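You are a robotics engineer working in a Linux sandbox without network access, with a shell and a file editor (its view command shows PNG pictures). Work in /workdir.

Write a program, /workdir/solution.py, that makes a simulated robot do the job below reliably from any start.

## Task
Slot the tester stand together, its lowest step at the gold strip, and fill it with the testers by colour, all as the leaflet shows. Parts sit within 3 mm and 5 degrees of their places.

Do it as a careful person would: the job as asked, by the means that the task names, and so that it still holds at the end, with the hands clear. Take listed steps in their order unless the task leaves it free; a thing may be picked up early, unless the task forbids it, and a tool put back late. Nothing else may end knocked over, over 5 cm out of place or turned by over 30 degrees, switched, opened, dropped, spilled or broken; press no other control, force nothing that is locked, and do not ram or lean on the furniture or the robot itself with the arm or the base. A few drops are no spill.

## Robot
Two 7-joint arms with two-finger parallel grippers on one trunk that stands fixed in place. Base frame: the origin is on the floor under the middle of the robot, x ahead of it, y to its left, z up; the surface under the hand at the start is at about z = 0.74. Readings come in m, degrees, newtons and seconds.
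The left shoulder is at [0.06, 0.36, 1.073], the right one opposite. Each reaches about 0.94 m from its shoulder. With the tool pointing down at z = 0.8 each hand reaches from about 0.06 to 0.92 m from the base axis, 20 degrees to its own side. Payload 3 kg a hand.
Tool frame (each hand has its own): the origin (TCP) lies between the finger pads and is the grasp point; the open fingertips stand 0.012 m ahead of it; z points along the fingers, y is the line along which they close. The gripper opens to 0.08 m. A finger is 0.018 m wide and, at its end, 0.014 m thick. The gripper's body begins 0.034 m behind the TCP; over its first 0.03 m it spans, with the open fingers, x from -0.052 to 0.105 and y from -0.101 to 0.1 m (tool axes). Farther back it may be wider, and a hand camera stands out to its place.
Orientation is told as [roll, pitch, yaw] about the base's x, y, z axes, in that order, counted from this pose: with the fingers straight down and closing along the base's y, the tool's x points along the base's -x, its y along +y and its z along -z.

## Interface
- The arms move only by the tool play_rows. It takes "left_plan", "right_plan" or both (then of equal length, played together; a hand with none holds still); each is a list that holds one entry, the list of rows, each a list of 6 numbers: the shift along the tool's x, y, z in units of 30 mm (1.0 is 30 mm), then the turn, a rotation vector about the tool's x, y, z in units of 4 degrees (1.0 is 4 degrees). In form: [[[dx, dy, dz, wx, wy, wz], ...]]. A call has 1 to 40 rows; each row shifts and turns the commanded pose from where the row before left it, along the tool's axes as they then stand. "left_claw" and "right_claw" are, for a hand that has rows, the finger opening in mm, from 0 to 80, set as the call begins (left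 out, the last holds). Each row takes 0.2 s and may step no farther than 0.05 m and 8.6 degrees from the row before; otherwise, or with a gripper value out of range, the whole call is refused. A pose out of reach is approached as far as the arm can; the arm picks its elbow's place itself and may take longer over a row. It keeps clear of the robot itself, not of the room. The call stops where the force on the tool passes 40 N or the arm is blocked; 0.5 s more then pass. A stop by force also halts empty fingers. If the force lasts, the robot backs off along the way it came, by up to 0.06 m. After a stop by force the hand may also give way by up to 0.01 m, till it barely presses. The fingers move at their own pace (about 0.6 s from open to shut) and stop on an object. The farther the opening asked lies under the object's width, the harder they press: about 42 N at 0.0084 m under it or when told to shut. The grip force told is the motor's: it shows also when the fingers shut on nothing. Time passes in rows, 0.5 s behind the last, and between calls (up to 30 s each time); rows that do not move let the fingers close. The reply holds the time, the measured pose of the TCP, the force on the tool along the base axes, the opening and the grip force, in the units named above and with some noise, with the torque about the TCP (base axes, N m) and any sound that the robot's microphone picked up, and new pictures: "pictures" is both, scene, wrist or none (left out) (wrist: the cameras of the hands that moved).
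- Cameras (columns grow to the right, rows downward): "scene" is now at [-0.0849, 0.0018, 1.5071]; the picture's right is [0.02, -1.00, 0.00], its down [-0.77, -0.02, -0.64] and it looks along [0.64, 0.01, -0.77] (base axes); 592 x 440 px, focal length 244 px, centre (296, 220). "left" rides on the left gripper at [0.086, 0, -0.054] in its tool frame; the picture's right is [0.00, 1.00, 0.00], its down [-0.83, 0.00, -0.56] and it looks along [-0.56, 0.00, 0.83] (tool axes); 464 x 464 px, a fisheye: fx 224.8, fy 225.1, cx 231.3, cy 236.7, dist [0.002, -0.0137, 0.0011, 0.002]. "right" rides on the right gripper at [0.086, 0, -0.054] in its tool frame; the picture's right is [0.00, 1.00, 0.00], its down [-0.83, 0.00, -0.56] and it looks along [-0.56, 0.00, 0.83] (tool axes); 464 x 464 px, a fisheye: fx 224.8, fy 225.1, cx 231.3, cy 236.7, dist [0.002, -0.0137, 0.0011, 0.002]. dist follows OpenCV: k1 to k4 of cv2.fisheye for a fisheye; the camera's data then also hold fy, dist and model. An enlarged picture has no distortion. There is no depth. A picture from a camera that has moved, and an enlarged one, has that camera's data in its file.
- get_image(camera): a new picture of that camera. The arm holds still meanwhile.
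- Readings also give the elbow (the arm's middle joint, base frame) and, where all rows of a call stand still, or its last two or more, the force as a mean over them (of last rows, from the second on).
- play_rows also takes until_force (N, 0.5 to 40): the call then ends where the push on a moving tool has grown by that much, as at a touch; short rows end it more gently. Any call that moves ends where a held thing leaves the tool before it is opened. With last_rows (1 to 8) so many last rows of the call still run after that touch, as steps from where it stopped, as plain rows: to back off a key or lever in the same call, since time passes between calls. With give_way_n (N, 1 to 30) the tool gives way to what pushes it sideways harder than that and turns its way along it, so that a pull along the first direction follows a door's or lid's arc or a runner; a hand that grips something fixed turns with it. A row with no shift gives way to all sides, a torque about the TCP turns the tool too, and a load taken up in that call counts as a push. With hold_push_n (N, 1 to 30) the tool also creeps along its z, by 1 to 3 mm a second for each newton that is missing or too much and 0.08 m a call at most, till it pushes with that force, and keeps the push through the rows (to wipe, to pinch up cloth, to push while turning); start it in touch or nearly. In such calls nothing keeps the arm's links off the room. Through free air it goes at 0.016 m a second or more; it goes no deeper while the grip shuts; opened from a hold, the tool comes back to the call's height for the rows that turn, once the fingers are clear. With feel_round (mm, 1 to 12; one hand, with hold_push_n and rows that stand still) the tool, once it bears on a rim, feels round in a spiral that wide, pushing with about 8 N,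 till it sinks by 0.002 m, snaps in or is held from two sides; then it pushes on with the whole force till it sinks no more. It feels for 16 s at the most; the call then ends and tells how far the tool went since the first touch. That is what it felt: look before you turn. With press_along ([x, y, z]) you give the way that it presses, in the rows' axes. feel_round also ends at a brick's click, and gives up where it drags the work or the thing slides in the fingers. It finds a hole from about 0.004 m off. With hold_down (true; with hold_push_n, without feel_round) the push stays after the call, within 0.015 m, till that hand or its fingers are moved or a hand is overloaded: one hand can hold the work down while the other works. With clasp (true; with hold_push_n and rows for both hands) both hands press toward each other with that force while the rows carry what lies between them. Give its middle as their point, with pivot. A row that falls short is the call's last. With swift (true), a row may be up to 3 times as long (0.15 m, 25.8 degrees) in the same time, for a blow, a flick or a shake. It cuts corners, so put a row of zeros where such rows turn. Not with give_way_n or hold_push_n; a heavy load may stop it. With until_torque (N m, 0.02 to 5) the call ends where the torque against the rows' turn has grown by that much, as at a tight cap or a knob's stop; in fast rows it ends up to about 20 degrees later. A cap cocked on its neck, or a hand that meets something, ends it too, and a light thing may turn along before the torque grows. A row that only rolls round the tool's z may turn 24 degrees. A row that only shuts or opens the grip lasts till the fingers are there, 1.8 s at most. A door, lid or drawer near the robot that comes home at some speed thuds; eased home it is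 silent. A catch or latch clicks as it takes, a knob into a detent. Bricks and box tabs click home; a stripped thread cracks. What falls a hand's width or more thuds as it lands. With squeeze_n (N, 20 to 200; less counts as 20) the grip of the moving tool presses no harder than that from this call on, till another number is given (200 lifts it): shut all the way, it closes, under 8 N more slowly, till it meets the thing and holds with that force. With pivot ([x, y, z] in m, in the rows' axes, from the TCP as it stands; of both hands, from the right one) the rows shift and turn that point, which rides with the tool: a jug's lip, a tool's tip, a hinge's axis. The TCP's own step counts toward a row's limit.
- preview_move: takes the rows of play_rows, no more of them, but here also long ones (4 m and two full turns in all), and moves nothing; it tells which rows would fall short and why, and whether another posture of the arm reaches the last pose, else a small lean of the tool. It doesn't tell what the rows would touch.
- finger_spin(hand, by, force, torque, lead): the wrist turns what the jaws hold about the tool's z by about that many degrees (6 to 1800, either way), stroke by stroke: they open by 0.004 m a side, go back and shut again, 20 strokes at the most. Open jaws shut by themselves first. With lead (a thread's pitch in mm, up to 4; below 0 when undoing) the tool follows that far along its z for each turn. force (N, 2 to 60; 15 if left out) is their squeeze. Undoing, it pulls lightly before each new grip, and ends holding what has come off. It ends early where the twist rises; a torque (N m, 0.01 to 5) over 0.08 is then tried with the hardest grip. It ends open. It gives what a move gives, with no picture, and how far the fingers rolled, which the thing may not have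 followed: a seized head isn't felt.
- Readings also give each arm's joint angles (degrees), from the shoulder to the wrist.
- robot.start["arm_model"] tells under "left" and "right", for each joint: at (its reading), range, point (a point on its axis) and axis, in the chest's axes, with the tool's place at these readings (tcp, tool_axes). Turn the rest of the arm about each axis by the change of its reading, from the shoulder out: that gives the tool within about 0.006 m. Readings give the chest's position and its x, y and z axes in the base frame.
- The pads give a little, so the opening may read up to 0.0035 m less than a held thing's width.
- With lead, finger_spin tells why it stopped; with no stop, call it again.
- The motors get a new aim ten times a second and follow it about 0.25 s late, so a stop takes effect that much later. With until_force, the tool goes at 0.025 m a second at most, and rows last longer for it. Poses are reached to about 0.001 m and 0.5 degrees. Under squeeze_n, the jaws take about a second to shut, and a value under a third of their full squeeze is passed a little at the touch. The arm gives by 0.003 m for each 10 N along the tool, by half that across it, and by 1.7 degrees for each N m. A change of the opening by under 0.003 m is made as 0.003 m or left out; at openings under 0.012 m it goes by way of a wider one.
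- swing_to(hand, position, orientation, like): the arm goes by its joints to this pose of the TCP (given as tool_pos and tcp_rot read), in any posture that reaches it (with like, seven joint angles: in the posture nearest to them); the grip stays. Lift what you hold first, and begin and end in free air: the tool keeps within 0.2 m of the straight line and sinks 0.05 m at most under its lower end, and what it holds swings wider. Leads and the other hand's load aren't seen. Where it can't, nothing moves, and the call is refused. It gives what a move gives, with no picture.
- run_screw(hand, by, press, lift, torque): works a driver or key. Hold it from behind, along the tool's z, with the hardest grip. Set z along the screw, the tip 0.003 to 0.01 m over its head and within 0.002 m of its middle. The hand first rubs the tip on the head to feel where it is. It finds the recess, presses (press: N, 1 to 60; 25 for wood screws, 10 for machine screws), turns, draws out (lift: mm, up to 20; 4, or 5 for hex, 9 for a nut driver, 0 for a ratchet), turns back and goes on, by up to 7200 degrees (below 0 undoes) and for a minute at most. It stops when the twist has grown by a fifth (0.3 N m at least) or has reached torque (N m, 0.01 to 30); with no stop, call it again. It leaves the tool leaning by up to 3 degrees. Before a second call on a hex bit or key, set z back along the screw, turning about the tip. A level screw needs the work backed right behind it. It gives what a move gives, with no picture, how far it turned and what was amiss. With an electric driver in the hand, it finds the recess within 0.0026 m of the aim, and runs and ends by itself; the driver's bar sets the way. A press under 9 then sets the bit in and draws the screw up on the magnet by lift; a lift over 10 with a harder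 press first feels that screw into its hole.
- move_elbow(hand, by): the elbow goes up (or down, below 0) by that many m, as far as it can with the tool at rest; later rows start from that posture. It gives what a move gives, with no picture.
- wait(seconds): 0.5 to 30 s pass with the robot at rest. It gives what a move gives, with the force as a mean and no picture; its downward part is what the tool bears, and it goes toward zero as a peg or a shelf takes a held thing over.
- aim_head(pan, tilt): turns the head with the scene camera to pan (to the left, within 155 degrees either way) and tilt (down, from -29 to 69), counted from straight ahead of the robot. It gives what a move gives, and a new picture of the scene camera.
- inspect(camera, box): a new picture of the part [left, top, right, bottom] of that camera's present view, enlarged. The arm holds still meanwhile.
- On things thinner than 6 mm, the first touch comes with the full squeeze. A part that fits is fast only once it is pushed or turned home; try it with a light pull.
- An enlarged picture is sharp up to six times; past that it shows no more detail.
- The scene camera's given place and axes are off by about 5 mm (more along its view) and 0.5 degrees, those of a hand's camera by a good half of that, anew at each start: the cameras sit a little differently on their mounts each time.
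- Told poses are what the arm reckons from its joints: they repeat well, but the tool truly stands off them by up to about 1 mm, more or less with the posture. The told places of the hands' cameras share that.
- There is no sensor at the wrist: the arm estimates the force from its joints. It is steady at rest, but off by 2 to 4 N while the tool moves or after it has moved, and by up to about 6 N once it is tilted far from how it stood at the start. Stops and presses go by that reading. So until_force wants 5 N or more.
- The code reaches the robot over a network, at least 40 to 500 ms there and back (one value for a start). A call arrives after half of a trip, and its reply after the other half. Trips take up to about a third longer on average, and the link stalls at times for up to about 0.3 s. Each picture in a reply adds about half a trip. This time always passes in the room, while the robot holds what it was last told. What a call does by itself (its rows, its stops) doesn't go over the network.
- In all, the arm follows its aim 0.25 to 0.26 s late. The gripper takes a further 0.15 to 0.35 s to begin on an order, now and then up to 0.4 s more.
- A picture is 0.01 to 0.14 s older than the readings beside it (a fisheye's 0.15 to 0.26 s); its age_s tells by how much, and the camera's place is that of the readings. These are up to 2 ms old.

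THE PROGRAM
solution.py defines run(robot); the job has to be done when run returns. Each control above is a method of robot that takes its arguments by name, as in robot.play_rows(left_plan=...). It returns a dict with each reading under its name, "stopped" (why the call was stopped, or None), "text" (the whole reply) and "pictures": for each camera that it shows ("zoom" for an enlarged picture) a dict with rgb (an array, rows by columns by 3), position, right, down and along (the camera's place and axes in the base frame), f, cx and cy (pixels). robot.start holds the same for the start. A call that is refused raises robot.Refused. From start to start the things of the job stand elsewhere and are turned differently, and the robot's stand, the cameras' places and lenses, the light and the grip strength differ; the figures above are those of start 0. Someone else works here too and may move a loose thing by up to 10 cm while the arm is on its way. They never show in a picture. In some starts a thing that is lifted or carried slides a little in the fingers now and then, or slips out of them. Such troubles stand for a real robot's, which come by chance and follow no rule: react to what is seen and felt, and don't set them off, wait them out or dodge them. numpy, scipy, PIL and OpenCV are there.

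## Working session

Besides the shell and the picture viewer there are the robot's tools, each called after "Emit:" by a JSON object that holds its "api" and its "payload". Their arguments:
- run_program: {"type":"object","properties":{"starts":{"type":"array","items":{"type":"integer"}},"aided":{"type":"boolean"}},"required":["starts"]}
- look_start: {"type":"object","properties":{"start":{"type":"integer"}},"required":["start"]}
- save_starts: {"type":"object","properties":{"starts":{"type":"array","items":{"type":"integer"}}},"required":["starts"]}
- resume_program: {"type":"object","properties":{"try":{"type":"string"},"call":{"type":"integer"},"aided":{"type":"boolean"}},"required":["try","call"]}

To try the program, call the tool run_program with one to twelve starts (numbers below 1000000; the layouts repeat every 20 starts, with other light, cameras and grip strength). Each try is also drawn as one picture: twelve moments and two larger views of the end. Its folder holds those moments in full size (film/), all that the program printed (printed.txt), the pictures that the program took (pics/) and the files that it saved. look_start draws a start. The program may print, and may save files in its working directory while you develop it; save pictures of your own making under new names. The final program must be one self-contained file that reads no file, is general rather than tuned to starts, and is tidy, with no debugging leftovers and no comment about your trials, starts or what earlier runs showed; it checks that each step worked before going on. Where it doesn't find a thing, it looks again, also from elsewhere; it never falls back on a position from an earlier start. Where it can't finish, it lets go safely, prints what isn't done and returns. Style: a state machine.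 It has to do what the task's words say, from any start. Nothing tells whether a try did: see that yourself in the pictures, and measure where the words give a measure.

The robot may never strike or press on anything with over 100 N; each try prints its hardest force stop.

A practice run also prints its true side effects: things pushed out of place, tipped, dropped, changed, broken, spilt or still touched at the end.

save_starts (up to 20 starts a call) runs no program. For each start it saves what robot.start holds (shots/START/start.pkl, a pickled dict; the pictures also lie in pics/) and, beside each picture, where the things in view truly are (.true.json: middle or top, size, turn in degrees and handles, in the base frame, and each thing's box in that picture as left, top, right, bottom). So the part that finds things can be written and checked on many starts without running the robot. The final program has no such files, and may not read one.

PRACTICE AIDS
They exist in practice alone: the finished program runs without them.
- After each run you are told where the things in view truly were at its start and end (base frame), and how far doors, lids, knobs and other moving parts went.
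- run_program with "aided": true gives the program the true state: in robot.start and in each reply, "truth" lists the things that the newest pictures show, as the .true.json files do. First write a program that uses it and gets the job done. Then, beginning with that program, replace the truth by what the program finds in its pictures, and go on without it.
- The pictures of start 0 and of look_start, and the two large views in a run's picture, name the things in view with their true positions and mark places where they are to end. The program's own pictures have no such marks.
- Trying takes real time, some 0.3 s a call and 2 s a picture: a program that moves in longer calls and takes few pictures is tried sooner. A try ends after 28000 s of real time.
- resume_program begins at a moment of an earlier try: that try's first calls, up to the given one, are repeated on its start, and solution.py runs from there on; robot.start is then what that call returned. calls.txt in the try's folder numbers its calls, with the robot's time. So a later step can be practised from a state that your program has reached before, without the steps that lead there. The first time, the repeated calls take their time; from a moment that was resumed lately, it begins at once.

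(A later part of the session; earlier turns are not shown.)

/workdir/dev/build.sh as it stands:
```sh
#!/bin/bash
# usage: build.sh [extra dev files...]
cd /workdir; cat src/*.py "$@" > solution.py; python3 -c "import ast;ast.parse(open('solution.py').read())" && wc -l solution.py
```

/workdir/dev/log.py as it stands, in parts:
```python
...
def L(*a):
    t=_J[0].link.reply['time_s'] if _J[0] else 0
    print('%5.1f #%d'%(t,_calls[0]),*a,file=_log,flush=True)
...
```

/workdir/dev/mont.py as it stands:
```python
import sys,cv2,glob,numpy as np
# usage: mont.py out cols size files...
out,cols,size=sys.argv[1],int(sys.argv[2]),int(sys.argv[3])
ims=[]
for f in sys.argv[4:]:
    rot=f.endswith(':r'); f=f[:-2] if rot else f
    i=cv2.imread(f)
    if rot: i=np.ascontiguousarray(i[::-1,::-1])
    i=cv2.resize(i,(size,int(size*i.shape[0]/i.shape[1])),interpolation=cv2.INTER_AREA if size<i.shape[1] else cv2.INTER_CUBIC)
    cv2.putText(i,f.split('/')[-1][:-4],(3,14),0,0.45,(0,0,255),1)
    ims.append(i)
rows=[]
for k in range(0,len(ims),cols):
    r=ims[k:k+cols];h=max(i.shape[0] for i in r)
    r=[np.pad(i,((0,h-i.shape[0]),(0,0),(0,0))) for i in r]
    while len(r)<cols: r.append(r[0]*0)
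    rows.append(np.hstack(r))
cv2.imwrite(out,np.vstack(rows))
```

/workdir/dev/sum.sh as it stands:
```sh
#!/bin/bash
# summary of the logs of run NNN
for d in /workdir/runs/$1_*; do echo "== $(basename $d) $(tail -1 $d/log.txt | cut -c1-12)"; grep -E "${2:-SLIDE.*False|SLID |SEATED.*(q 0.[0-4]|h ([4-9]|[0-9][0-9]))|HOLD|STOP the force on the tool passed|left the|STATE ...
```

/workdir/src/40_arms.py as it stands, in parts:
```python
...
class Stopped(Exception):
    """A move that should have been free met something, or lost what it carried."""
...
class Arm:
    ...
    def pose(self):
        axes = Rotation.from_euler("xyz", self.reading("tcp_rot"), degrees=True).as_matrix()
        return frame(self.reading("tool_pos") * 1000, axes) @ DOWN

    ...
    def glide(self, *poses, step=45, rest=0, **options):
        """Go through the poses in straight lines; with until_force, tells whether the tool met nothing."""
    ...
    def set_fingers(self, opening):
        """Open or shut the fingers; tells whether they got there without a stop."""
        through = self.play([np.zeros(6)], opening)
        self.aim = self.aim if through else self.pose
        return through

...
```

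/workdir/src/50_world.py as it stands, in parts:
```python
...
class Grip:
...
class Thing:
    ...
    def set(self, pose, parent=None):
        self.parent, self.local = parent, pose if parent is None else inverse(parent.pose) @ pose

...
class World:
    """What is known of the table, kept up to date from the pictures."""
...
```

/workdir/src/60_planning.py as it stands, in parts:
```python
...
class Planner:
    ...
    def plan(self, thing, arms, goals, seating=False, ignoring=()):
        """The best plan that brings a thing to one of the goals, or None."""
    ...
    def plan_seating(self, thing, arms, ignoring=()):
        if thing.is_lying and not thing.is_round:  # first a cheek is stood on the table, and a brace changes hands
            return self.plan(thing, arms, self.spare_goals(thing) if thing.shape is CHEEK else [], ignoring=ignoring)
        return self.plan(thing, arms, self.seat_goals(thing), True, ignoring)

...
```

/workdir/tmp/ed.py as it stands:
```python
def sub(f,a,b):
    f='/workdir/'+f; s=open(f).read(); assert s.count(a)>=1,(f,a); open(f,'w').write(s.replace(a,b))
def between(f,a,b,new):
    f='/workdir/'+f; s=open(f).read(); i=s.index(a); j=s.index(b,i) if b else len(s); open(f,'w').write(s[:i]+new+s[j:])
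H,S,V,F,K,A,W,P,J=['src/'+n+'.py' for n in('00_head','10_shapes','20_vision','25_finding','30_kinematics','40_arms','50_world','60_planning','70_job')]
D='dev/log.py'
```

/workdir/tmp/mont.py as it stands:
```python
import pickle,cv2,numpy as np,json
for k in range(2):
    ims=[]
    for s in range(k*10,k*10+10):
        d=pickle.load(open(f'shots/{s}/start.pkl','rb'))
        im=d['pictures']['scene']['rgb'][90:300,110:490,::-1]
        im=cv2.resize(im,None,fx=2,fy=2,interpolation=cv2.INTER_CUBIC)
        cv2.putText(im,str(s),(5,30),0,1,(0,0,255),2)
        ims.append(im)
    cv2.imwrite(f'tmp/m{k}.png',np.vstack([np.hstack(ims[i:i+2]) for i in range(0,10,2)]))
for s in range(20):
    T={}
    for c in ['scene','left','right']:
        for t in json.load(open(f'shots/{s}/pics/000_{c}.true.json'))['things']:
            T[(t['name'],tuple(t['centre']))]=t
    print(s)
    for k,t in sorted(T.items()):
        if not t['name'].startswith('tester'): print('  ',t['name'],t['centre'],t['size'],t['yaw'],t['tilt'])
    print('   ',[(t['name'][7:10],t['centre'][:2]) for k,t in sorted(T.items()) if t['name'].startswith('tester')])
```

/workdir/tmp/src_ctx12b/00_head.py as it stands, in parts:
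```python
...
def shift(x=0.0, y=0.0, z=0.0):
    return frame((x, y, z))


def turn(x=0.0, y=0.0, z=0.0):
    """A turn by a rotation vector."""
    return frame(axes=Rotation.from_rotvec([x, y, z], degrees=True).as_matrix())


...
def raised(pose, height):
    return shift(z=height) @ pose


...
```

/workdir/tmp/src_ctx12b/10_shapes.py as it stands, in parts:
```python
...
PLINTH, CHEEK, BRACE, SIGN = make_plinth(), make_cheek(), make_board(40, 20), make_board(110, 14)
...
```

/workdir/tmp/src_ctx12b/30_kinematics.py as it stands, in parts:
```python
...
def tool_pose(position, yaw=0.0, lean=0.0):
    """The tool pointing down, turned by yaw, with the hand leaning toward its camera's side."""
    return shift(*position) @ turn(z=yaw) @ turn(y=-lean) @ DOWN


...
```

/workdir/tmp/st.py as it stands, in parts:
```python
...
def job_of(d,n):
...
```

```bash
cd /workdir; python3 - <<'E'
exec(open('/workdir/tmp/ed.py').read())
between(W,"    cheek_grips += [Grip(shift(87","    # The corner dips",'''    cheek_grips += [Grip(shift(87, 0, 115) @ turn(x=-side * 90) @ tool_pose((0, 0, height), way * side * 90, way * lean),
                         30, 44, cost, lying=True)
                    for side in (1, -1) for way in (1, -1) for height, lean, cost in ((8.7, 0, 0), (11, 20, 0.1), (11.8, 35, 0.4))]
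''')
E
cat > tmp/t2.py <<'E'
exec(open('/workdir/tmp/st.py').read())
import time
J,P=job_of('042_start310',72); W=J.world; c=P['left cheek']
print(J.right.chain.low,J.right.chain.high)
for pos in ((500,-400,744.5),(600,-60,770.5),(420,-250,744.5)):
  for roll in (90,-90):
    out=[]
    for yaw in range(0,360,45):
        c.set(shift(*pos)@turn(z=yaw)@turn(x=roll)@shift(-87,0,-115)); t=time.time(); p=J.planner.plan_seating(c,J.arms,[W.rack,W.plinth,*W.racked[1:],*W.testers])
        out.append(p and p.arm.side[0]+str([i for i,g in enumerate(c.grips) if g is p.grip][0]))
    print(pos,roll,out,'%.1fs'%(time.time()-t))
E
python3 tmp/t2.py
```

```text
[-164.  -99. -164.    6. -164.  -33. -209.] [164.  99. 164. 174. 164. 179. 119.]
(500, -400, 744.5) 90 ['r6', 'r6', 'r5', 'r9', 'r5', 'r5', 'r5', 'r5'] 1.3s
(500, -400, 744.5) -90 ['r14', 'r14', 'r11', 'r11', 'r12', 'r12', 'r15', 'r15'] 1.2s
(600, -60, 770.5) 90 ['r5', 'r5', 'r5', 'r8', 'r8', 'r5', 'r5', 'r5'] 1.5s
(600, -60, 770.5) -90 ['r14', 'r14', 'r11', 'r11', 'r11', 'r11', 'r14', 'r14'] 1.5s
(420, -250, 744.5) 90 ['r5', 'r6', 'r6', 'r9', 'r5', 'r5', 'r5', 'r5'] 1.3s
(420, -250, 744.5) -90 ['r15', 'r14', 'r11', 'r11', 'r11', 'r12', 'r15', 'r15'] 1.3s
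```

```bash
cd /workdir; python3 - <<'E'
exec(open('/workdir/tmp/ed.py').read())
between(W,"    cheek_grips += [Grip(shift(87","    # The corner dips",'''    cheek_grips += [Grip(shift(87, 0, 115) @ turn(x=-side * 90) @ tool_pose((0, 0, height), way * side * 90, way * lean),
                         30, 44, lean / 200, lying=True)
                    for side in (1, -1) for way in (1, -1) for height, lean in ((8.7, 0), (11, 20))]
''')
E
cat > dev/drop3.py <<'E'

# DEV: let each cheek go while it is lifted; stop when both are seated
def dev_setup(J):
    seed=int(abs(J.left.pose[0,3]*100+J.right.pose[1,3]*1000+J.head_eye[0]*1e4))
    rng=np.random.default_rng(seed); W=J.world
    take=J.take; done=[]
    def dropping():
        nxt=take(); t=J.plan.thing
        if t in W.cheeks and t.parent is J.plan.arm and t not in done:
            height=float(rng.choice([15,40,80,120])); off=rng.normal(size=2)*6
            done.append(t); arm=J.plan.arm; L('DROP',t.name,height,off); print('DROP',t.name,height)
            arm.glide(shift(*off,height)@arm.aim@turn(x=rng.normal()*3,z=rng.normal()*3))
            try: arm.glide(raised(arm.aim,100),opening=arm.gap+4)
            except Stopped: pass
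            arm.aim=arm.pose; arm.set_fingers(0)
            raise Stopped('dev')
        return nxt
    J.take=dropping
_waiting=World.waiting
def waiting(self):
    w=_waiting(self)
    return w if (w and w[0].shape is CHEEK) else []
World.waiting=waiting
E
dev/build.sh dev/log.py dev/drop3.py
```

```text
2184 solution.py
```

Emit:
{"api": "run_program", "payload": {"starts": [0,2,3,4,5,8,11,12], "aided": true}}

```text
start 0: the program ran to its end; ended at 199 s after 118 calls; force stops 0; side effects: none; picture: runs/043_start0/film.png
truly, at the start (base frame, m): stand plinth middle [0.588, -0.025, 0.753], turned -7.0 degrees; stepped cheek middle [0.635, -0.192, 0.82], turned 0.0 degrees; stepped cheek middle [0.634, -0.242, 0.82], turned 0.0 degrees; cross brace middle [0.634, -0.292, 0.766], turned 0.0 degrees; header sign middle [0.634, -0.342, 0.801], turned 0.0 degrees; tester pot middle [0.379, -0.223, 0.76], turned 20.0 degrees; tester pot middle [0.343, 0.102, 0.76], turned 78.0 degrees; tester pot middle [0.343, -0.374, 0.76], turned -153.0 degrees; pot shelf middle [0.561, 0.3, 0.746], turned 3.0 degrees; tester dropper middle [0.482, 0.5, 0.784], turned 134.0 degrees; tester dropper middle [0.405, -0.32, 0.784], turned -160.0 degrees; tester dropper middle [0.408, 0.093, 0.784], turned 99.0 degrees; tester dropper middle [0.409, -0.04, 0.784], turned -175.0 degrees; bottle shelf middle [0.566, 0.216, 0.746], turned 0.0 degrees; tester spray middle [0.394, 0.018, 0.784], turned -60.0 degrees; tester spray middle [0.588, -0.447, 0.784], turned 37.0 degrees
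truly, at the end (base frame, m): stand plinth middle [0.588, -0.025, 0.753], turned -7.0 degrees; stepped cheek middle [0.482, -0.006, 0.826], turned 83.0 degrees; stepped cheek middle [0.696, -0.034, 0.826], turned 83.0 degrees; cross brace middle [0.634, -0.292, 0.766], turned 0.0 degrees; header sign middle [0.634, -0.342, 0.801], turned 0.0 degrees; tester pot middle [0.379, -0.223, 0.76], turned 20.0 degrees; tester pot middle [0.343, 0.102, 0.76], turned 78.0 degrees; tester pot middle [0.343, -0.374, 0.76], turned -153.0 degrees; pot shelf middle [0.561, 0.3, 0.746], turned 3.0 degrees; tester dropper middle [0.482, 0.5, 0.784], turned 134.0 degrees; tester dropper middle [0.405, -0.32, 0.784], turned -160.0 degrees; tester dropper middle [0.408, 0.093, 0.784], turned 99.0 degrees; tester dropper middle [0.409, -0.04, 0.784], turned -175.0 degrees; bottle shelf middle [0.566, 0.216, 0.746], turned 0.0 degrees; tester spray middle [0.394, 0.018, 0.784], turned -60.0 degrees; tester spray middle [0.588, -0.447, 0.784], turned 37.0 degrees
DROP left cheek 40.0
DROP right cheek 80.0
Not done: cross brace, pot shelf, middle shelf, top shelf, header sign, pink spray, purple spray, teal spray, black spray, brown dropper, red dropper, orange dropper, blue dropper, white pot, yellow pot, green pot

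start 2: the program ran to its end; ended at 239 s after 120 calls; force stops 0; side effects: none; picture: runs/043_start2/film.png
truly, at the start (base frame, m): stand plinth middle [0.591, 0.016, 0.753], turned -101.0 degrees; stepped cheek middle [0.59, -0.181, 0.82], turned 2.0 degrees; stepped cheek middle [0.592, -0.231, 0.82], turned 2.0 degrees; cross brace middle [0.594, -0.281, 0.766], turned 2.0 degrees; header sign middle [0.596, -0.331, 0.801], turned 2.0 degrees; tester pot middle [0.433, -0.407, 0.76], turned -12.0 degrees; tester pot middle [0.34, 0.242, 0.76], turned -74.0 degrees; tester pot middle [0.373, -0.21, 0.76], turned 105.0 degrees; pot shelf middle [0.589, 0.322, 0.746], turned -1.0 degrees; tester dropper middle [0.413, 0.209, 0.784], turned -92.0 degrees; tester dropper middle [0.642, -0.395, 0.784], turned -61.0 degrees; tester dropper middle [0.346, -0.117, 0.784], turned 28.0 degrees; tester dropper middle [0.413, -0.121, 0.784], turned 5.0 degrees; bottle shelf middle [0.589, 0.222, 0.746], turned 2.0 degrees; tester spray middle [0.41, -0.046, 0.784], turned -177.0 degrees; tester spray middle [0.513, -0.436, 0.784], turned -116.0 degrees
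truly, at the end (base frame, m): stand plinth middle [0.591, 0.016, 0.753], turned -101.0 degrees; stepped cheek middle [0.617, 0.121, 0.826], turned -11.0 degrees; stepped cheek middle [0.574, -0.09, 0.826], turned -11.0 degrees; cross brace middle [0.594, -0.281, 0.766], turned 2.0 degrees; header sign middle [0.596, -0.331, 0.801], turned 2.0 degrees; tester pot middle [0.433, -0.407, 0.76], turned -12.0 degrees; tester pot middle [0.34, 0.242, 0.76], turned -74.0 degrees; tester pot middle [0.373, -0.21, 0.76], turned 105.0 degrees; pot shelf middle [0.589, 0.322, 0.746], turned -1.0 degrees; tester dropper middle [0.413, 0.209, 0.784], turned -92.0 degrees; tester dropper middle [0.642, -0.395, 0.784], turned -61.0 degrees; tester dropper middle [0.346, -0.117, 0.784], turned 28.0 degrees; tester dropper middle [0.413, -0.121, 0.784], turned 5.0 degrees; bottle shelf middle [0.589, 0.222, 0.746], turned 2.0 degrees; tester spray middle [0.41, -0.046, 0.784], turned -177.0 degrees; tester spray middle [0.513, -0.436, 0.784], turned -116.0 degrees
DROP left cheek 15.0
DROP right cheek 120.0
Not done: cross brace, pot shelf, middle shelf, top shelf, header sign, pink spray, purple spray, teal spray, black spray, brown dropper, red dropper, orange dropper, blue dropper, white pot, yellow pot, green pot

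start 3: the program ran to its end; ended at 451 s after 224 calls; force stops 0; side effects: none; picture: runs/043_start3/film.png
truly, at the start (base frame, m): stand plinth middle [0.606, 0.054, 0.753], turned 82.0 degrees; stepped cheek middle [0.585, -0.135, 0.82], turned 0.0 degrees; stepped cheek middle [0.585, -0.185, 0.82], turned 0.0 degrees; cross brace middle [0.585, -0.235, 0.766], turned 0.0 degrees; header sign middle [0.585, -0.285, 0.801], turned 0.0 degrees; tester pot middle [0.366, -0.243, 0.76], turned 164.0 degrees; tester pot middle [0.414, 0.079, 0.76], turned 178.0 degrees; tester pot middle [0.397, -0.157, 0.76], turned -120.0 degrees; pot shelf middle [0.578, 0.356, 0.746], turned -2.0 degrees; tester dropper middle [0.402, 0.309, 0.784], turned -134.0 degrees; tester dropper middle [0.412, -0.337, 0.784], turned -33.0 degrees; tester dropper middle [0.361, -0.091, 0.784], turned -93.0 degrees; tester dropper middle [0.431, -0.042, 0.784], turned 69.0 degrees; bottle shelf middle [0.566, 0.257, 0.746], turned -4.0 degrees; tester spray middle [0.409, 0.016, 0.784], turned 133.0 degrees; tester spray middle [0.624, -0.36, 0.784], turned -44.0 degrees
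truly, at the end (base frame, m): stand plinth middle [0.606, 0.054, 0.753], turned 82.0 degrees; stepped cheek middle [0.581, -0.063, 0.772], turned -1.0 degrees; stepped cheek middle [0.645, -0.45, 0.815], turned 0.0 degrees; cross brace middle [0.585, -0.235, 0.766], turned 0.0 degrees; header sign middle [0.585, -0.285, 0.801], turned 0.0 degrees; tester pot middle [0.366, -0.243, 0.76], turned 164.0 degrees; tester pot middle [0.414, 0.079, 0.76], turned 178.0 degrees; tester pot middle [0.397, -0.157, 0.76], turned -120.0 degrees; pot shelf middle [0.578, 0.356, 0.746], turned -2.0 degrees; tester dropper middle [0.402, 0.309, 0.784], turned -134.0 degrees; tester dropper middle [0.412, -0.337, 0.784], turned -33.0 degrees; tester dropper middle [0.361, -0.091, 0.784], turned -93.0 degrees; tester dropper middle [0.431, -0.042, 0.784], turned 69.0 degrees; bottle shelf middle [0.566, 0.257, 0.746], turned -4.0 degrees; tester spray middle [0.409, 0.016, 0.784], turned 133.0 degrees; tester spray middle [0.624, -0.36, 0.784], turned -44.0 degrees
DROP left cheek 15.0
Not done: left cheek, right cheek, cross brace, pot shelf, middle shelf, top shelf, header sign, pink spray, purple spray, teal spray, black spray, brown dropper, red dropper, orange dropper, blue dropper, white pot, yellow pot, green pot

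start 4: the program ran to its end; ended at 466 s after 184 calls; force stops 0; side effects: none; picture: runs/043_start4/film.png
truly, at the start (base frame, m): stand plinth middle [0.592, -0.071, 0.753], turned -86.0 degrees; stepped cheek middle [0.632, -0.265, 0.82], turned -1.0 degrees; stepped cheek middle [0.631, -0.315, 0.82], turned -1.0 degrees; cross brace middle [0.629, -0.365, 0.766], turned -1.0 degrees; header sign middle [0.628, -0.415, 0.801], turned -1.0 degrees; tester pot middle [0.422, -0.031, 0.76], turned 132.0 degrees; tester pot middle [0.355, 0.161, 0.76], turned -76.0 degrees; tester pot middle [0.347, -0.376, 0.76], turned 179.0 degrees; pot shelf middle [0.604, 0.214, 0.746], turned 0.0 degrees; tester dropper middle [0.401, 0.284, 0.784], turned -179.0 degrees; tester dropper middle [0.407, -0.422, 0.784], turned -167.0 degrees; tester dropper middle [0.33, -0.268, 0.784], turned 80.0 degrees; tester dropper middle [0.373, 0.098, 0.784], turned -157.0 degrees; bottle shelf middle [0.567, 0.128, 0.746], turned -2.0 degrees; tester spray middle [0.424, -0.296, 0.784], turned 43.0 degrees; tester spray middle [0.353, -0.158, 0.784], turned 22.0 degrees
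truly, at the end (base frame, m): stand plinth middle [0.592, -0.071, 0.753], turned -86.0 degrees; stepped cheek middle [0.632, -0.291, 0.825], turned -1.0 degrees; stepped cheek middle [0.63, -0.32, 0.821], turned -1.0 degrees; cross brace middle [0.629, -0.365, 0.766], turned -1.0 degrees; header sign middle [0.628, -0.415, 0.801], turned -1.0 degrees; tester pot middle [0.422, -0.031, 0.76], turned 132.0 degrees; tester pot middle [0.355, 0.161, 0.76], turned -76.0 degrees; tester pot middle [0.347, -0.376, 0.76], turned 179.0 degrees; pot shelf middle [0.604, 0.214, 0.746], turned 0.0 degrees; tester dropper middle [0.401, 0.284, 0.784], turned -179.0 degrees; tester dropper middle [0.407, -0.422, 0.784], turned -167.0 degrees; tester dropper middle [0.33, -0.268, 0.784], turned 80.0 degrees; tester dropper middle [0.373, 0.098, 0.784], turned -157.0 degrees; bottle shelf middle [0.567, 0.128, 0.746], turned -2.0 degrees; tester spray middle [0.424, -0.296, 0.784], turned 43.0 degrees; tester spray middle [0.353, -0.158, 0.784], turned 22.0 degrees
DROP left cheek 120.0
Not done: left cheek, right cheek, cross brace, pot shelf, middle shelf, top shelf, header sign, pink spray, purple spray, teal spray, black spray, brown dropper, red dropper, orange dropper, blue dropper, white pot, yellow pot, green pot

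start 5: the program ran to its end; ended at 250 s after 137 calls; force stops 0; side effects: none; picture: runs/043_start5/film.png
truly, at the start (base frame, m): stand plinth middle [0.597, 0.009, 0.753], turned -97.0 degrees; stepped cheek middle [0.617, -0.207, 0.82], turned 3.0 degrees; stepped cheek middle [0.619, -0.257, 0.82], turned 3.0 degrees; cross brace middle [0.621, -0.307, 0.766], turned 3.0 degrees; header sign middle [0.624, -0.357, 0.801], turned 3.0 degrees; tester pot middle [0.418, -0.169, 0.76], turned 30.0 degrees; tester pot middle [0.471, 0.387, 0.76], turned -69.0 degrees; tester pot middle [0.43, -0.333, 0.76], turned 40.0 degrees; pot shelf middle [0.58, 0.306, 0.746], turned -1.0 degrees; tester dropper middle [0.375, 0.309, 0.784], turned 77.0 degrees; tester dropper middle [0.374, -0.233, 0.784], turned 12.0 degrees; tester dropper middle [0.379, 0.141, 0.784], turned 161.0 degrees; tester dropper middle [0.405, -0.053, 0.784], turned -148.0 degrees; bottle shelf middle [0.586, 0.216, 0.746], turned -6.0 degrees; tester spray middle [0.329, 0.001, 0.784], turned -26.0 degrees; tester spray middle [0.328, -0.108, 0.784], turned 114.0 degrees
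truly, at the end (base frame, m): stand plinth middle [0.597, 0.009, 0.753], turned -97.0 degrees; stepped cheek middle [0.614, 0.116, 0.826], turned -7.0 degrees; stepped cheek middle [0.589, -0.099, 0.826], turned -7.0 degrees; cross brace middle [0.621, -0.307, 0.766], turned 3.0 degrees; header sign middle [0.624, -0.357, 0.801], turned 3.0 degrees; tester pot middle [0.418, -0.169, 0.76], turned 30.0 degrees; tester pot middle [0.471, 0.387, 0.76], turned -69.0 degrees; tester pot middle [0.43, -0.333, 0.76], turned 40.0 degrees; pot shelf middle [0.58, 0.306, 0.746], turned -1.0 degrees; tester dropper middle [0.375, 0.309, 0.784], turned 77.0 degrees; tester dropper middle [0.374, -0.233, 0.784], turned 12.0 degrees; tester dropper middle [0.379, 0.141, 0.784], turned 161.0 degrees; tester dropper middle [0.405, -0.053, 0.784], turned -148.0 degrees; bottle shelf middle [0.586, 0.216, 0.746], turned -6.0 degrees; tester spray middle [0.329, 0.001, 0.784], turned -26.0 degrees; tester spray middle [0.328, -0.108, 0.784], turned 114.0 degrees
DROP left cheek 40.0
DROP right cheek 80.0
Not done: cross brace, pot shelf, middle shelf, top shelf, header sign, pink spray, purple spray, teal spray, black spray, brown dropper, red dropper, orange dropper, blue dropper, white pot, yellow pot, green pot

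start 8: the program ran to its end; ended at 197 s after 117 calls; force stops 0; side effects: none; picture: runs/043_start8/film.png
truly, at the start (base frame, m): stand plinth middle [0.613, -0.032, 0.753], turned -84.0 degrees; stepped cheek middle [0.596, -0.229, 0.82], turned -1.0 degrees; stepped cheek middle [0.595, -0.279, 0.82], turned -1.0 degrees; cross brace middle [0.594, -0.329, 0.766], turned -1.0 degrees; header sign middle [0.593, -0.379, 0.801], turned -1.0 degrees; tester pot middle [0.419, -0.149, 0.76], turned 37.0 degrees; tester pot middle [0.405, 0.095, 0.76], turned -83.0 degrees; tester pot middle [0.348, -0.245, 0.76], turned 59.0 degrees; pot shelf middle [0.551, 0.276, 0.746], turned 0.0 degrees; tester dropper middle [0.401, 0.212, 0.784], turned 150.0 degrees; tester dropper middle [0.765, -0.443, 0.784], turned 167.0 degrees; tester dropper middle [0.367, 0.348, 0.784], turned 18.0 degrees; tester dropper middle [0.36, -0.02, 0.784], turned 141.0 degrees; bottle shelf middle [0.586, 0.175, 0.746], turned -3.0 degrees; tester spray middle [0.333, 0.112, 0.784], turned -16.0 degrees; tester spray middle [0.464, -0.501, 0.784], turned -48.0 degrees
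truly, at the end (base frame, m): stand plinth middle [0.613, -0.032, 0.753], turned -84.0 degrees; stepped cheek middle [0.608, 0.076, 0.826], turned 6.0 degrees; stepped cheek middle [0.628, -0.139, 0.826], turned 6.0 degrees; cross brace middle [0.594, -0.329, 0.766], turned -1.0 degrees; header sign middle [0.593, -0.379, 0.801], turned -1.0 degrees; tester pot middle [0.419, -0.149, 0.76], turned 37.0 degrees; tester pot middle [0.405, 0.095, 0.76], turned -83.0 degrees; tester pot middle [0.348, -0.245, 0.76], turned 59.0 degrees; pot shelf middle [0.551, 0.276, 0.746], turned 0.0 degrees; tester dropper middle [0.401, 0.212, 0.784], turned 150.0 degrees; tester dropper middle [0.765, -0.443, 0.784], turned 167.0 degrees; tester dropper middle [0.367, 0.348, 0.784], turned 18.0 degrees; tester dropper middle [0.36, -0.02, 0.784], turned 141.0 degrees; bottle shelf middle [0.586, 0.175, 0.746], turned -3.0 degrees; tester spray middle [0.333, 0.112, 0.784], turned -16.0 degrees; tester spray middle [0.464, -0.501, 0.784], turned -48.0 degrees
DROP left cheek 80.0
DROP right cheek 15.0
Not done: cross brace, pot shelf, middle shelf, top shelf, header sign, pink spray, purple spray, teal spray, black spray, brown dropper, red dropper, orange dropper, blue dropper, white pot, yellow pot, green pot

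start 11: the program ran to its end; ended at 232 s after 122 calls; force stops 0; side effects: none; picture: runs/043_start11/film.png
truly, at the start (base frame, m): stand plinth middle [0.571, 0.074, 0.753], turned -91.0 degrees; stepped cheek middle [0.568, -0.104, 0.82], turned -1.0 degrees; stepped cheek middle [0.567, -0.154, 0.82], turned -1.0 degrees; cross brace middle [0.567, -0.204, 0.766], turned -1.0 degrees; header sign middle [0.566, -0.254, 0.801], turned -1.0 degrees; tester pot middle [0.348, -0.343, 0.76], turned -50.0 degrees; tester pot middle [0.388, 0.333, 0.76], turned -71.0 degrees; tester pot middle [0.541, -0.355, 0.76], turned -126.0 degrees; pot shelf middle [0.599, 0.345, 0.746], turned -2.0 degrees; tester dropper middle [0.404, 0.399, 0.784], turned -51.0 degrees; tester dropper middle [0.727, -0.377, 0.784], turned -26.0 degrees; tester dropper middle [0.384, 0.082, 0.784], turned 112.0 degrees; tester dropper middle [0.339, -0.157, 0.784], turned 93.0 degrees; bottle shelf middle [0.567, 0.259, 0.746], turned 1.0 degrees; tester spray middle [0.343, 0.451, 0.784], turned -124.0 degrees; tester spray middle [0.377, -0.274, 0.784], turned -12.0 degrees
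truly, at the end (base frame, m): stand plinth middle [0.571, 0.074, 0.753], turned -91.0 degrees; stepped cheek middle [0.578, 0.182, 0.826], turned -1.0 degrees; stepped cheek middle [0.574, -0.034, 0.826], turned -1.0 degrees; cross brace middle [0.567, -0.204, 0.766], turned -1.0 degrees; header sign middle [0.566, -0.254, 0.801], turned -1.0 degrees; tester pot middle [0.348, -0.343, 0.76], turned -50.0 degrees; tester pot middle [0.388, 0.333, 0.76], turned -71.0 degrees; tester pot middle [0.541, -0.355, 0.76], turned -126.0 degrees; pot shelf middle [0.599, 0.345, 0.746], turned -2.0 degrees; tester dropper middle [0.404, 0.399, 0.784], turned -51.0 degrees; tester dropper middle [0.727, -0.377, 0.784], turned -26.0 degrees; tester dropper middle [0.384, 0.082, 0.784], turned 112.0 degrees; tester dropper middle [0.339, -0.157, 0.784], turned 93.0 degrees; bottle shelf middle [0.567, 0.259, 0.746], turned 1.0 degrees; tester spray middle [0.343, 0.451, 0.784], turned -124.0 degrees; tester spray middle [0.377, -0.274, 0.784], turned -12.0 degrees
DROP left cheek 40.0
DROP right cheek 80.0
Not done: cross brace, pot shelf, middle shelf, top shelf, header sign, pink spray, purple spray, teal spray, black spray, brown dropper, red dropper, orange dropper, blue dropper, white pot, yellow pot, green pot

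start 12: the program ran to its end; ended at 593 s after 245 calls; force stops 0; side effects: none; picture: runs/043_start12/film.png
truly, at the start (base frame, m): stand plinth middle [0.711, -0.055, 0.753], turned -94.0 degrees; stepped cheek middle [0.73, -0.243, 0.82], turned -2.0 degrees; stepped cheek middle [0.728, -0.293, 0.82], turned -2.0 degrees; cross brace middle [0.726, -0.343, 0.766], turned -2.0 degrees; header sign middle [0.724, -0.393, 0.801], turned -2.0 degrees; tester pot middle [0.524, -0.293, 0.76], turned 112.0 degrees; tester pot middle [0.514, 0.035, 0.76], turned 54.0 degrees; tester pot middle [0.684, -0.507, 0.76], turned -111.0 degrees; pot shelf middle [0.685, 0.255, 0.746], turned 0.0 degrees; tester dropper middle [0.5, 0.396, 0.784], turned -51.0 degrees; tester dropper middle [0.437, -0.289, 0.784], turned 110.0 degrees; tester dropper middle [0.463, 0.254, 0.784], turned -34.0 degrees; tester dropper middle [0.514, -0.08, 0.784], turned 135.0 degrees; bottle shelf middle [0.642, 0.162, 0.746], turned -10.0 degrees; tester spray middle [0.47, 0.142, 0.784], turned 156.0 degrees; tester spray middle [0.433, -0.36, 0.784], turned 166.0 degrees
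truly, at the end (base frame, m): stand plinth middle [0.711, -0.055, 0.753], turned -94.0 degrees; stepped cheek middle [0.723, 0.053, 0.826], turned -4.0 degrees; stepped cheek middle [0.723, -0.343, 0.812], turned -2.0 degrees; cross brace middle [0.726, -0.342, 0.766], turned -3.0 degrees; header sign middle [0.724, -0.396, 0.801], turned -3.0 degrees; tester pot middle [0.524, -0.293, 0.76], turned 112.0 degrees; tester pot middle [0.514, 0.035, 0.76], turned 54.0 degrees; tester pot middle [0.684, -0.507, 0.76], turned -111.0 degrees; pot shelf middle [0.685, 0.255, 0.746], turned 0.0 degrees; tester dropper middle [0.5, 0.396, 0.784], turned -51.0 degrees; tester dropper middle [0.437, -0.289, 0.784], turned 110.0 degrees; tester dropper middle [0.463, 0.254, 0.784], turned -34.0 degrees; tester dropper middle [0.514, -0.08, 0.784], turned 135.0 degrees; bottle shelf middle [0.642, 0.162, 0.746], turned -10.0 degrees; tester spray middle [0.47, 0.142, 0.784], turned 156.0 degrees; tester spray middle [0.433, -0.36, 0.784], turned 166.0 degrees
DROP left cheek 40.0
DROP right cheek 40.0
Not done: right cheek, cross brace, pot shelf, middle shelf, top shelf, header sign, pink spray, purple spray, teal spray, black spray, brown dropper, red dropper, orange dropper, blue dropper, white pot, yellow pot, green pot
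```

```bash
cd /workdir; dev/sum.sh 043 'DROP|STATE (take|lay_down|failed|put|finish|recover)|SLIDE|HOLD|STOP the force on the tool passed|left the|REFUSED' 130 26
```

```text
== 043_start0 198.8 #118 S
 43.5 #20 STATE take left cheek right turn 0 grip [0] seating True
 63.9 #26 DROP left cheek 40.0 [1.4 2.2]
 67.2 #29 STATE recover
 68.8 #30 STATE failed left cheek
 81.8 #39    DROPPED left cheek True [ 638.2 -188.7  773.9   -0.1   -0.1   -2.6]
 81.8 #39 STATE take left cheek right turn 0 grip [0] seating True
 99.0 #45 STATE put left cheek right turn 0 grip [0] seating True
117.1 #60    SLIDE left cheek r True end-home [ 0.1 -0.2  1.2] miss 1.7 fails 1
121.9 #64 STATE take right cheek right turn 0 grip [1] seating True
133.3 #71 DROP right cheek 80.0 [0.2 5. ]
136.6 #74 STATE recover
138.2 #75 STATE failed right cheek
150.7 #84    DROPPED right cheek True [ 637.1 -234.   775.5   -0.2   -0.    -0. ]
150.7 #84 STATE take right cheek right turn 0 grip [0] seating True
167.2 #90 STATE put right cheek right turn 0 grip [0] seating True
184.5 #105    SLIDE right cheek r True end-home [ 0.5 -0.4  0.6] miss 0.5 fails 1
198.8 #118 STATE finish
== 043_start11 231.8 #122 S
 44.6 #19 STATE take left cheek left turn 0 grip [0] seating True
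 73.8 #28 DROP left cheek 40.0 [ 0.9 12. ]
 77.3 #31 STATE recover
 79.0 #32 STATE failed left cheek
102.2 #43    DROPPED left cheek True [569.5 -91.2 772.1  -0.   -0.1  -1.3]
102.2 #43 STATE take left cheek right turn 0 grip [0] seating True
120.3 #49 STATE put left cheek right turn 0 grip [0] seating True
139.1 #64    SLIDE left cheek r True end-home [0.4 0.2 0.6] miss 0.8 fails 1
145.0 #68 STATE take right cheek right turn 0 grip [1] seating True
156.8 #75 DROP right cheek 80.0 [ 5.4 10.7]
160.5 #78 STATE recover
162.2 #79 STATE failed right cheek
176.9 #88    DROPPED right cheek True [ 575.3 -137.7  774.6   -0.1   -0.    -4.2]
176.9 #88 STATE take right cheek right turn 0 grip [0] seating True
195.4 #94 STATE put right cheek right turn 0 grip [0] seating True
213.4 #109    SLIDE right cheek r True end-home [-0.5  0.7  1.1] miss 1.0 fails 1
231.8 #122 STATE finish
== 043_start12 592.9 #245 S
 46.1 #21 STATE take left cheek right turn 0 grip [0] seating True
 67.7 #28 DROP left cheek 40.0 [-4.6 -8.6]
 71.1 #31 STATE recover
 72.7 #32 STATE failed left cheek
 86.0 #41    DROPPED left cheek True [ 727.2 -235.1  765.7  -84.2    1.4   -2.2]
 86.0 #41 STATE take left cheek right turn 0 grip [11] seating False
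105.7 #48 STATE lay_down
120.0 #55 STATE take left cheek right turn 0 grip [1] seating True
135.3 #62 STATE put left cheek right turn 0 grip [1] seating True
155.6 #77    SLIDE left cheek r True end-home [-0.4  0.5  0.3] miss 1.0 fails 1
161.6 #81 STATE take right cheek right turn 0 grip [1] seating True
172.7 #88 DROP right cheek 40.0 [-6.4  3.2]
176.2 #91 STATE recover
177.9 #92 STATE failed right cheek
190.9 #101    DROPPED right cheek False 
211.7 #108    DROPPED right cheek False 
234.1 #116    DROPPED right cheek False 
330.1 #152    DROPPED right cheek False 
351.4 #159    DROPPED right cheek False 
373.5 #167    DROPPED right cheek False 
470.1 #203    DROPPED right cheek False 
490.9 #210    DROPPED right cheek False 
512.6 #218    DROPPED right cheek False 
589.0 #244 STATE finish
== 043_start2 238.0 #120 S
 48.2 #20 STATE take left cheek right turn 0 grip [0] seating True
 71.3 #27 DROP left cheek 15.0 [0.3 9. ]
 75.2 #30 STATE recover
 77.0 #31 STATE failed left cheek
 91.5 #40    DROPPED left cheek True [ 591.6 -171.4  774.9   -0.3   -0.5    0.2]
 91.5 #40 STATE take left cheek left turn 0 grip [0] seating True
111.7 #47 STATE put left cheek left turn 0 grip [0] seating True
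132.2 #62    SLIDE left cheek l True end-home [ 1.  -0.1 -0.4] miss -0.0 fails 1
139.2 #66 STATE take right cheek right turn 0 grip [1] seating True
152.2 #70       fit DROPPER pr 5.0 d [-1.7  3.  -0.  -0.  -0.   0. ] q 0.96 26 0.1
158.9 #74 DROP right cheek 120.0 [ 1.2 -8.5]
163.1 #77 STATE recover
164.9 #78 STATE failed right cheek
179.2 #87    DROPPED right cheek True [ 594.2 -240.2  774.9   -0.3   -0.3    3.3]
179.2 #87 STATE take right cheek right turn 0 grip [0] seating True
190.9 #89       fit DROPPER pr 5.0 d [-1.8  3.3 -0.   0.  -0.   0. ] q 0.81 36 0.2
197.8 #93 STATE put right cheek right turn 0 grip [0] seating True
217.9 #108    SLIDE right cheek r True end-home [ 0.1  0.5 -0.3] miss -0.0 fails 1
238.0 #120 STATE finish
== 043_start3 450.6 #224 S
 70.6 #24 STATE take left cheek right turn 0 grip [0] seating True
 90.1 #31 DROP left cheek 15.0 [-7.7 -3.2]
 94.0 #34 STATE recover
 95.8 #35 STATE failed left cheek
110.5 #44    DROPPED left cheek False 
131.3 #51    DROPPED left cheek False 
154.7 #59    DROPPED left cheek True [ 584.2 -184.9  761.    -0.4   -0.4   -0. ]
154.7 #59 STATE take left cheek right turn 0 grip [1] seating True
175.3 #65 STATE put left cheek right turn 0 grip [1] seating True
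203.7 #80    SLIDE left cheek r False end-home [ 2.6  0.2 22.8] miss 24.6 fails 1
206.7 #81 STATE failed left cheek
206.7 #81 STATE put left cheek right turn 0 grip [1] seating True
226.6 #93 STATE failed left cheek
226.6 #93 STATE put left cheek right turn 0 grip [1] seating True
266.2 #107    SLIDE left cheek r False end-home [ 2.2  0.2 22.6] miss 22.8 fails 3
269.2 #108 STATE failed left cheek
269.2 #108 STATE put left cheek right turn 0 grip [1] seating True
284.1 #117 STATE failed left cheek
284.1 #117 STATE put left cheek right turn 0 grip [1] seating True
296.8 #122 STATE failed left cheek
296.8 #122 STATE put left cheek right turn 0 grip [1] seating True
319.1 #136    SLIDE left cheek r False end-home [-4.9  1.5 12.2] miss 16.2 fails 6
322.0 #137 STATE failed left cheek
322.0 #137 STATE put left cheek right turn 0 grip [1] seating True
341.8 #152    SLIDE left cheek r False end-home [-1.7 -0.6 12. ] miss 14.5 fails 7
344.7 #153 STATE failed left cheek
== 043_start4 465.7 #184 S
 44.0 #20 STATE take left cheek right turn 0 grip [0] seating True
 64.7 #27 DROP left cheek 120.0 [-3.5  1.4]
 68.4 #30 STATE recover
 70.0 #31 STATE failed left cheek
 82.3 #40    DROPPED left cheek False 
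101.5 #47    DROPPED left cheek False 
121.5 #55    DROPPED left cheek False 
215.2 #91    DROPPED left cheek False 
234.9 #98    DROPPED left cheek False 
255.0 #106    DROPPED left cheek False 
348.2 #142    DROPPED left cheek False 
367.7 #149    DROPPED left cheek False 
387.8 #157    DROPPED left cheek False 
461.9 #183 STATE finish
== 043_start5 250.1 #137 S
 46.1 #21 STATE take left cheek right turn 0 grip [0] seating True
 68.2 #28 DROP left cheek 40.0 [-11.7  13. ]
 71.4 #31 STATE recover
 73.1 #32 STATE failed left cheek
 85.8 #41    DROPPED left cheek True [ 605.3 -193.5  774.2   -0.3   -0.1    2.9]
 85.8 #41 STATE take left cheek left turn 0 grip [0] seating True
106.3 #48 STATE put left cheek left turn 0 grip [0] seating True
124.1 #63    SLIDE left cheek l True end-home [ 0.4 -0.5  0.3] miss 0.7 fails 1
130.1 #67 STATE take right cheek right turn 0 grip [1] seating True
148.1 #75 DROP right cheek 80.0 [-2.  -5.7]
152.1 #78 STATE recover
153.7 #79 STATE failed right cheek
166.5 #88    DROPPED right cheek True [ 618.3 -246.3  765.   -86.8   -3.2    3.1]
166.5 #88 STATE take right cheek right turn 0 grip [12] seating False
188.7 #94 STATE lay_down
201.7 #102 STATE take right cheek right turn 0 grip [0] seating True
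214.7 #110 STATE put right cheek right turn 0 grip [0] seating True
233.5 #125    SLIDE right cheek r True end-home [0.  0.2 0.1] miss 0.5 fails 2
250.1 #137 STATE finish
== 043_start8 196.7 #117 S
 44.2 #20 STATE take left cheek right turn 0 grip [0] seating True
 64.9 #27 DROP left cheek 80.0 [7.2 1.5]
 68.2 #30 STATE recover
 69.8 #31 STATE failed left cheek
 82.8 #40    DROPPED left cheek True [ 606.4 -218.   774.2   -0.    -0.2   -3.8]
 82.8 #40 STATE take left cheek right turn 0 grip [0] seating True
 99.6 #46 STATE put left cheek right turn 0 grip [0] seating True
116.6 #61    SLIDE left cheek r True end-home [-0.6 -0.1  0.8] miss 1.3 fails 1
121.9 #65 STATE take right cheek right turn 0 grip [1] seating True
132.3 #72 DROP right cheek 15.0 [-2.4 -2.3]
135.3 #75 STATE recover
136.9 #76 STATE failed right cheek
149.2 #85    DROPPED right cheek True [ 591.6 -279.4  757.9    0.5    1.2   -1.9]
149.2 #85 STATE take right cheek right turn 0 grip [2] seating True
166.0 #91 STATE put right cheek right turn 0 grip [2] seating True
182.4 #106    SLIDE right cheek r True end-home [ 0.8 -0.3 -0.6] miss -0.6 fails 1
196.7 #117 STATE finish
```

```bash
cd /workdir; ls runs/043_start3/pics | sed -n 1,60p | tr '\n' ' '; grep -E "LOOK|SIDE" runs/043_start3/log.txt | sed -n 7,14p; grep -E "LOOK|SIDE" runs/043_start4/log.txt | sed -n 7,11p;  grep -E "LOOK|SIDE" runs/043_start12/log.txt | awk '{n=substr($2,2)+0} n>90 && n<103'; python3 dev/mont.py tmp/m.png 3 560 runs/043_start3/ov_0{38,41,44}.jpg runs/043_start4/ov_0{34,36,40}.jpg runs/043_start12/ov_{095,097,101}.jpg 2>&1 | tail -1; ls runs/043_start3/ov_0[34]* runs/043_start4/ov_0[34]* runs/043_start12/ov_{09,10}*
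```

```text
000_left.json 000_left.png 000_right.json 000_right.png 000_scene.json 000_scene.png 004_scene.json 004_scene.png 005_zoom.json 005_zoom.png 006_zoom.json 006_zoom.png 009_left.json 009_left.png 011_left.json 011_left.png 014_left.json 014_left.png 020_right.json 020_right.png 022_right.json 022_right.png 025_right.json 025_right.png 028_right.json 028_right.png 032_left.json 032_left.png 038_right.json 038_right.png 053_right.json 053_right.png 056_right.json 056_right.png 058_scene.json 058_scene.png 059_zoom.json 059_zoom.png 062_right.json 062_right.png 064_right.json 064_right.png 067_scene.json 067_scene.png 068_zoom.json 068_zoom.png 071_left.json 071_left.png 073_left.json 073_left.png 077_scene.json 077_scene.png 078_zoom.json 078_zoom.png 081_right.json 081_right.png 089_right.json 089_right.png 090_left.json 090_left.png  61.0 #21    LOOK right 21
 70.6 #24    LOOK left 24
 83.4 #27    LOOK right 27
101.2 #39    LOOK right 39
106.1 #41    LOOK right 41
110.5 #44    SIDE scene 44 f 1026
122.1 #46    LOOK right 46
126.9 #48    LOOK right 48
 58.6 #23    LOOK right 23
 74.3 #35    LOOK right 35
 78.6 #37    LOOK right 37
 82.3 #40    SIDE scene 40 f 1076
 93.4 #42    LOOK right 42
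182.5 #96    LOOK right 96
187.0 #98    LOOK right 98
190.9 #101    SIDE scene 101 f 1142
AttributeError: 'NoneType' object has no attribute 'shape'
runs/043_start12/ov_096.jpg
runs/043_start12/ov_098.jpg
runs/043_start12/ov_101.jpg
runs/043_start12/ov_103.jpg
runs/043_start12/ov_105.jpg
runs/043_start12/ov_108.jpg
runs/043_start3/ov_039.jpg
runs/043_start3/ov_041.jpg
runs/043_start3/ov_044.jpg
runs/043_start3/ov_046.jpg
runs/043_start3/ov_048.jpg
runs/043_start4/ov_035.jpg
runs/043_start4/ov_037.jpg
runs/043_start4/ov_040.jpg
runs/043_start4/ov_042.jpg
runs/043_start4/ov_044.jpg
runs/043_start4/ov_047.jpg
```

```bash
cd /workdir; python3 dev/mont.py tmp/m.png 3 560 runs/043_start3/ov_0{39,41,44}.jpg runs/043_start4/ov_0{35,37,40}.jpg runs/043_start12/ov_{096,098,101}.jpg
```

```text
(no output)
```

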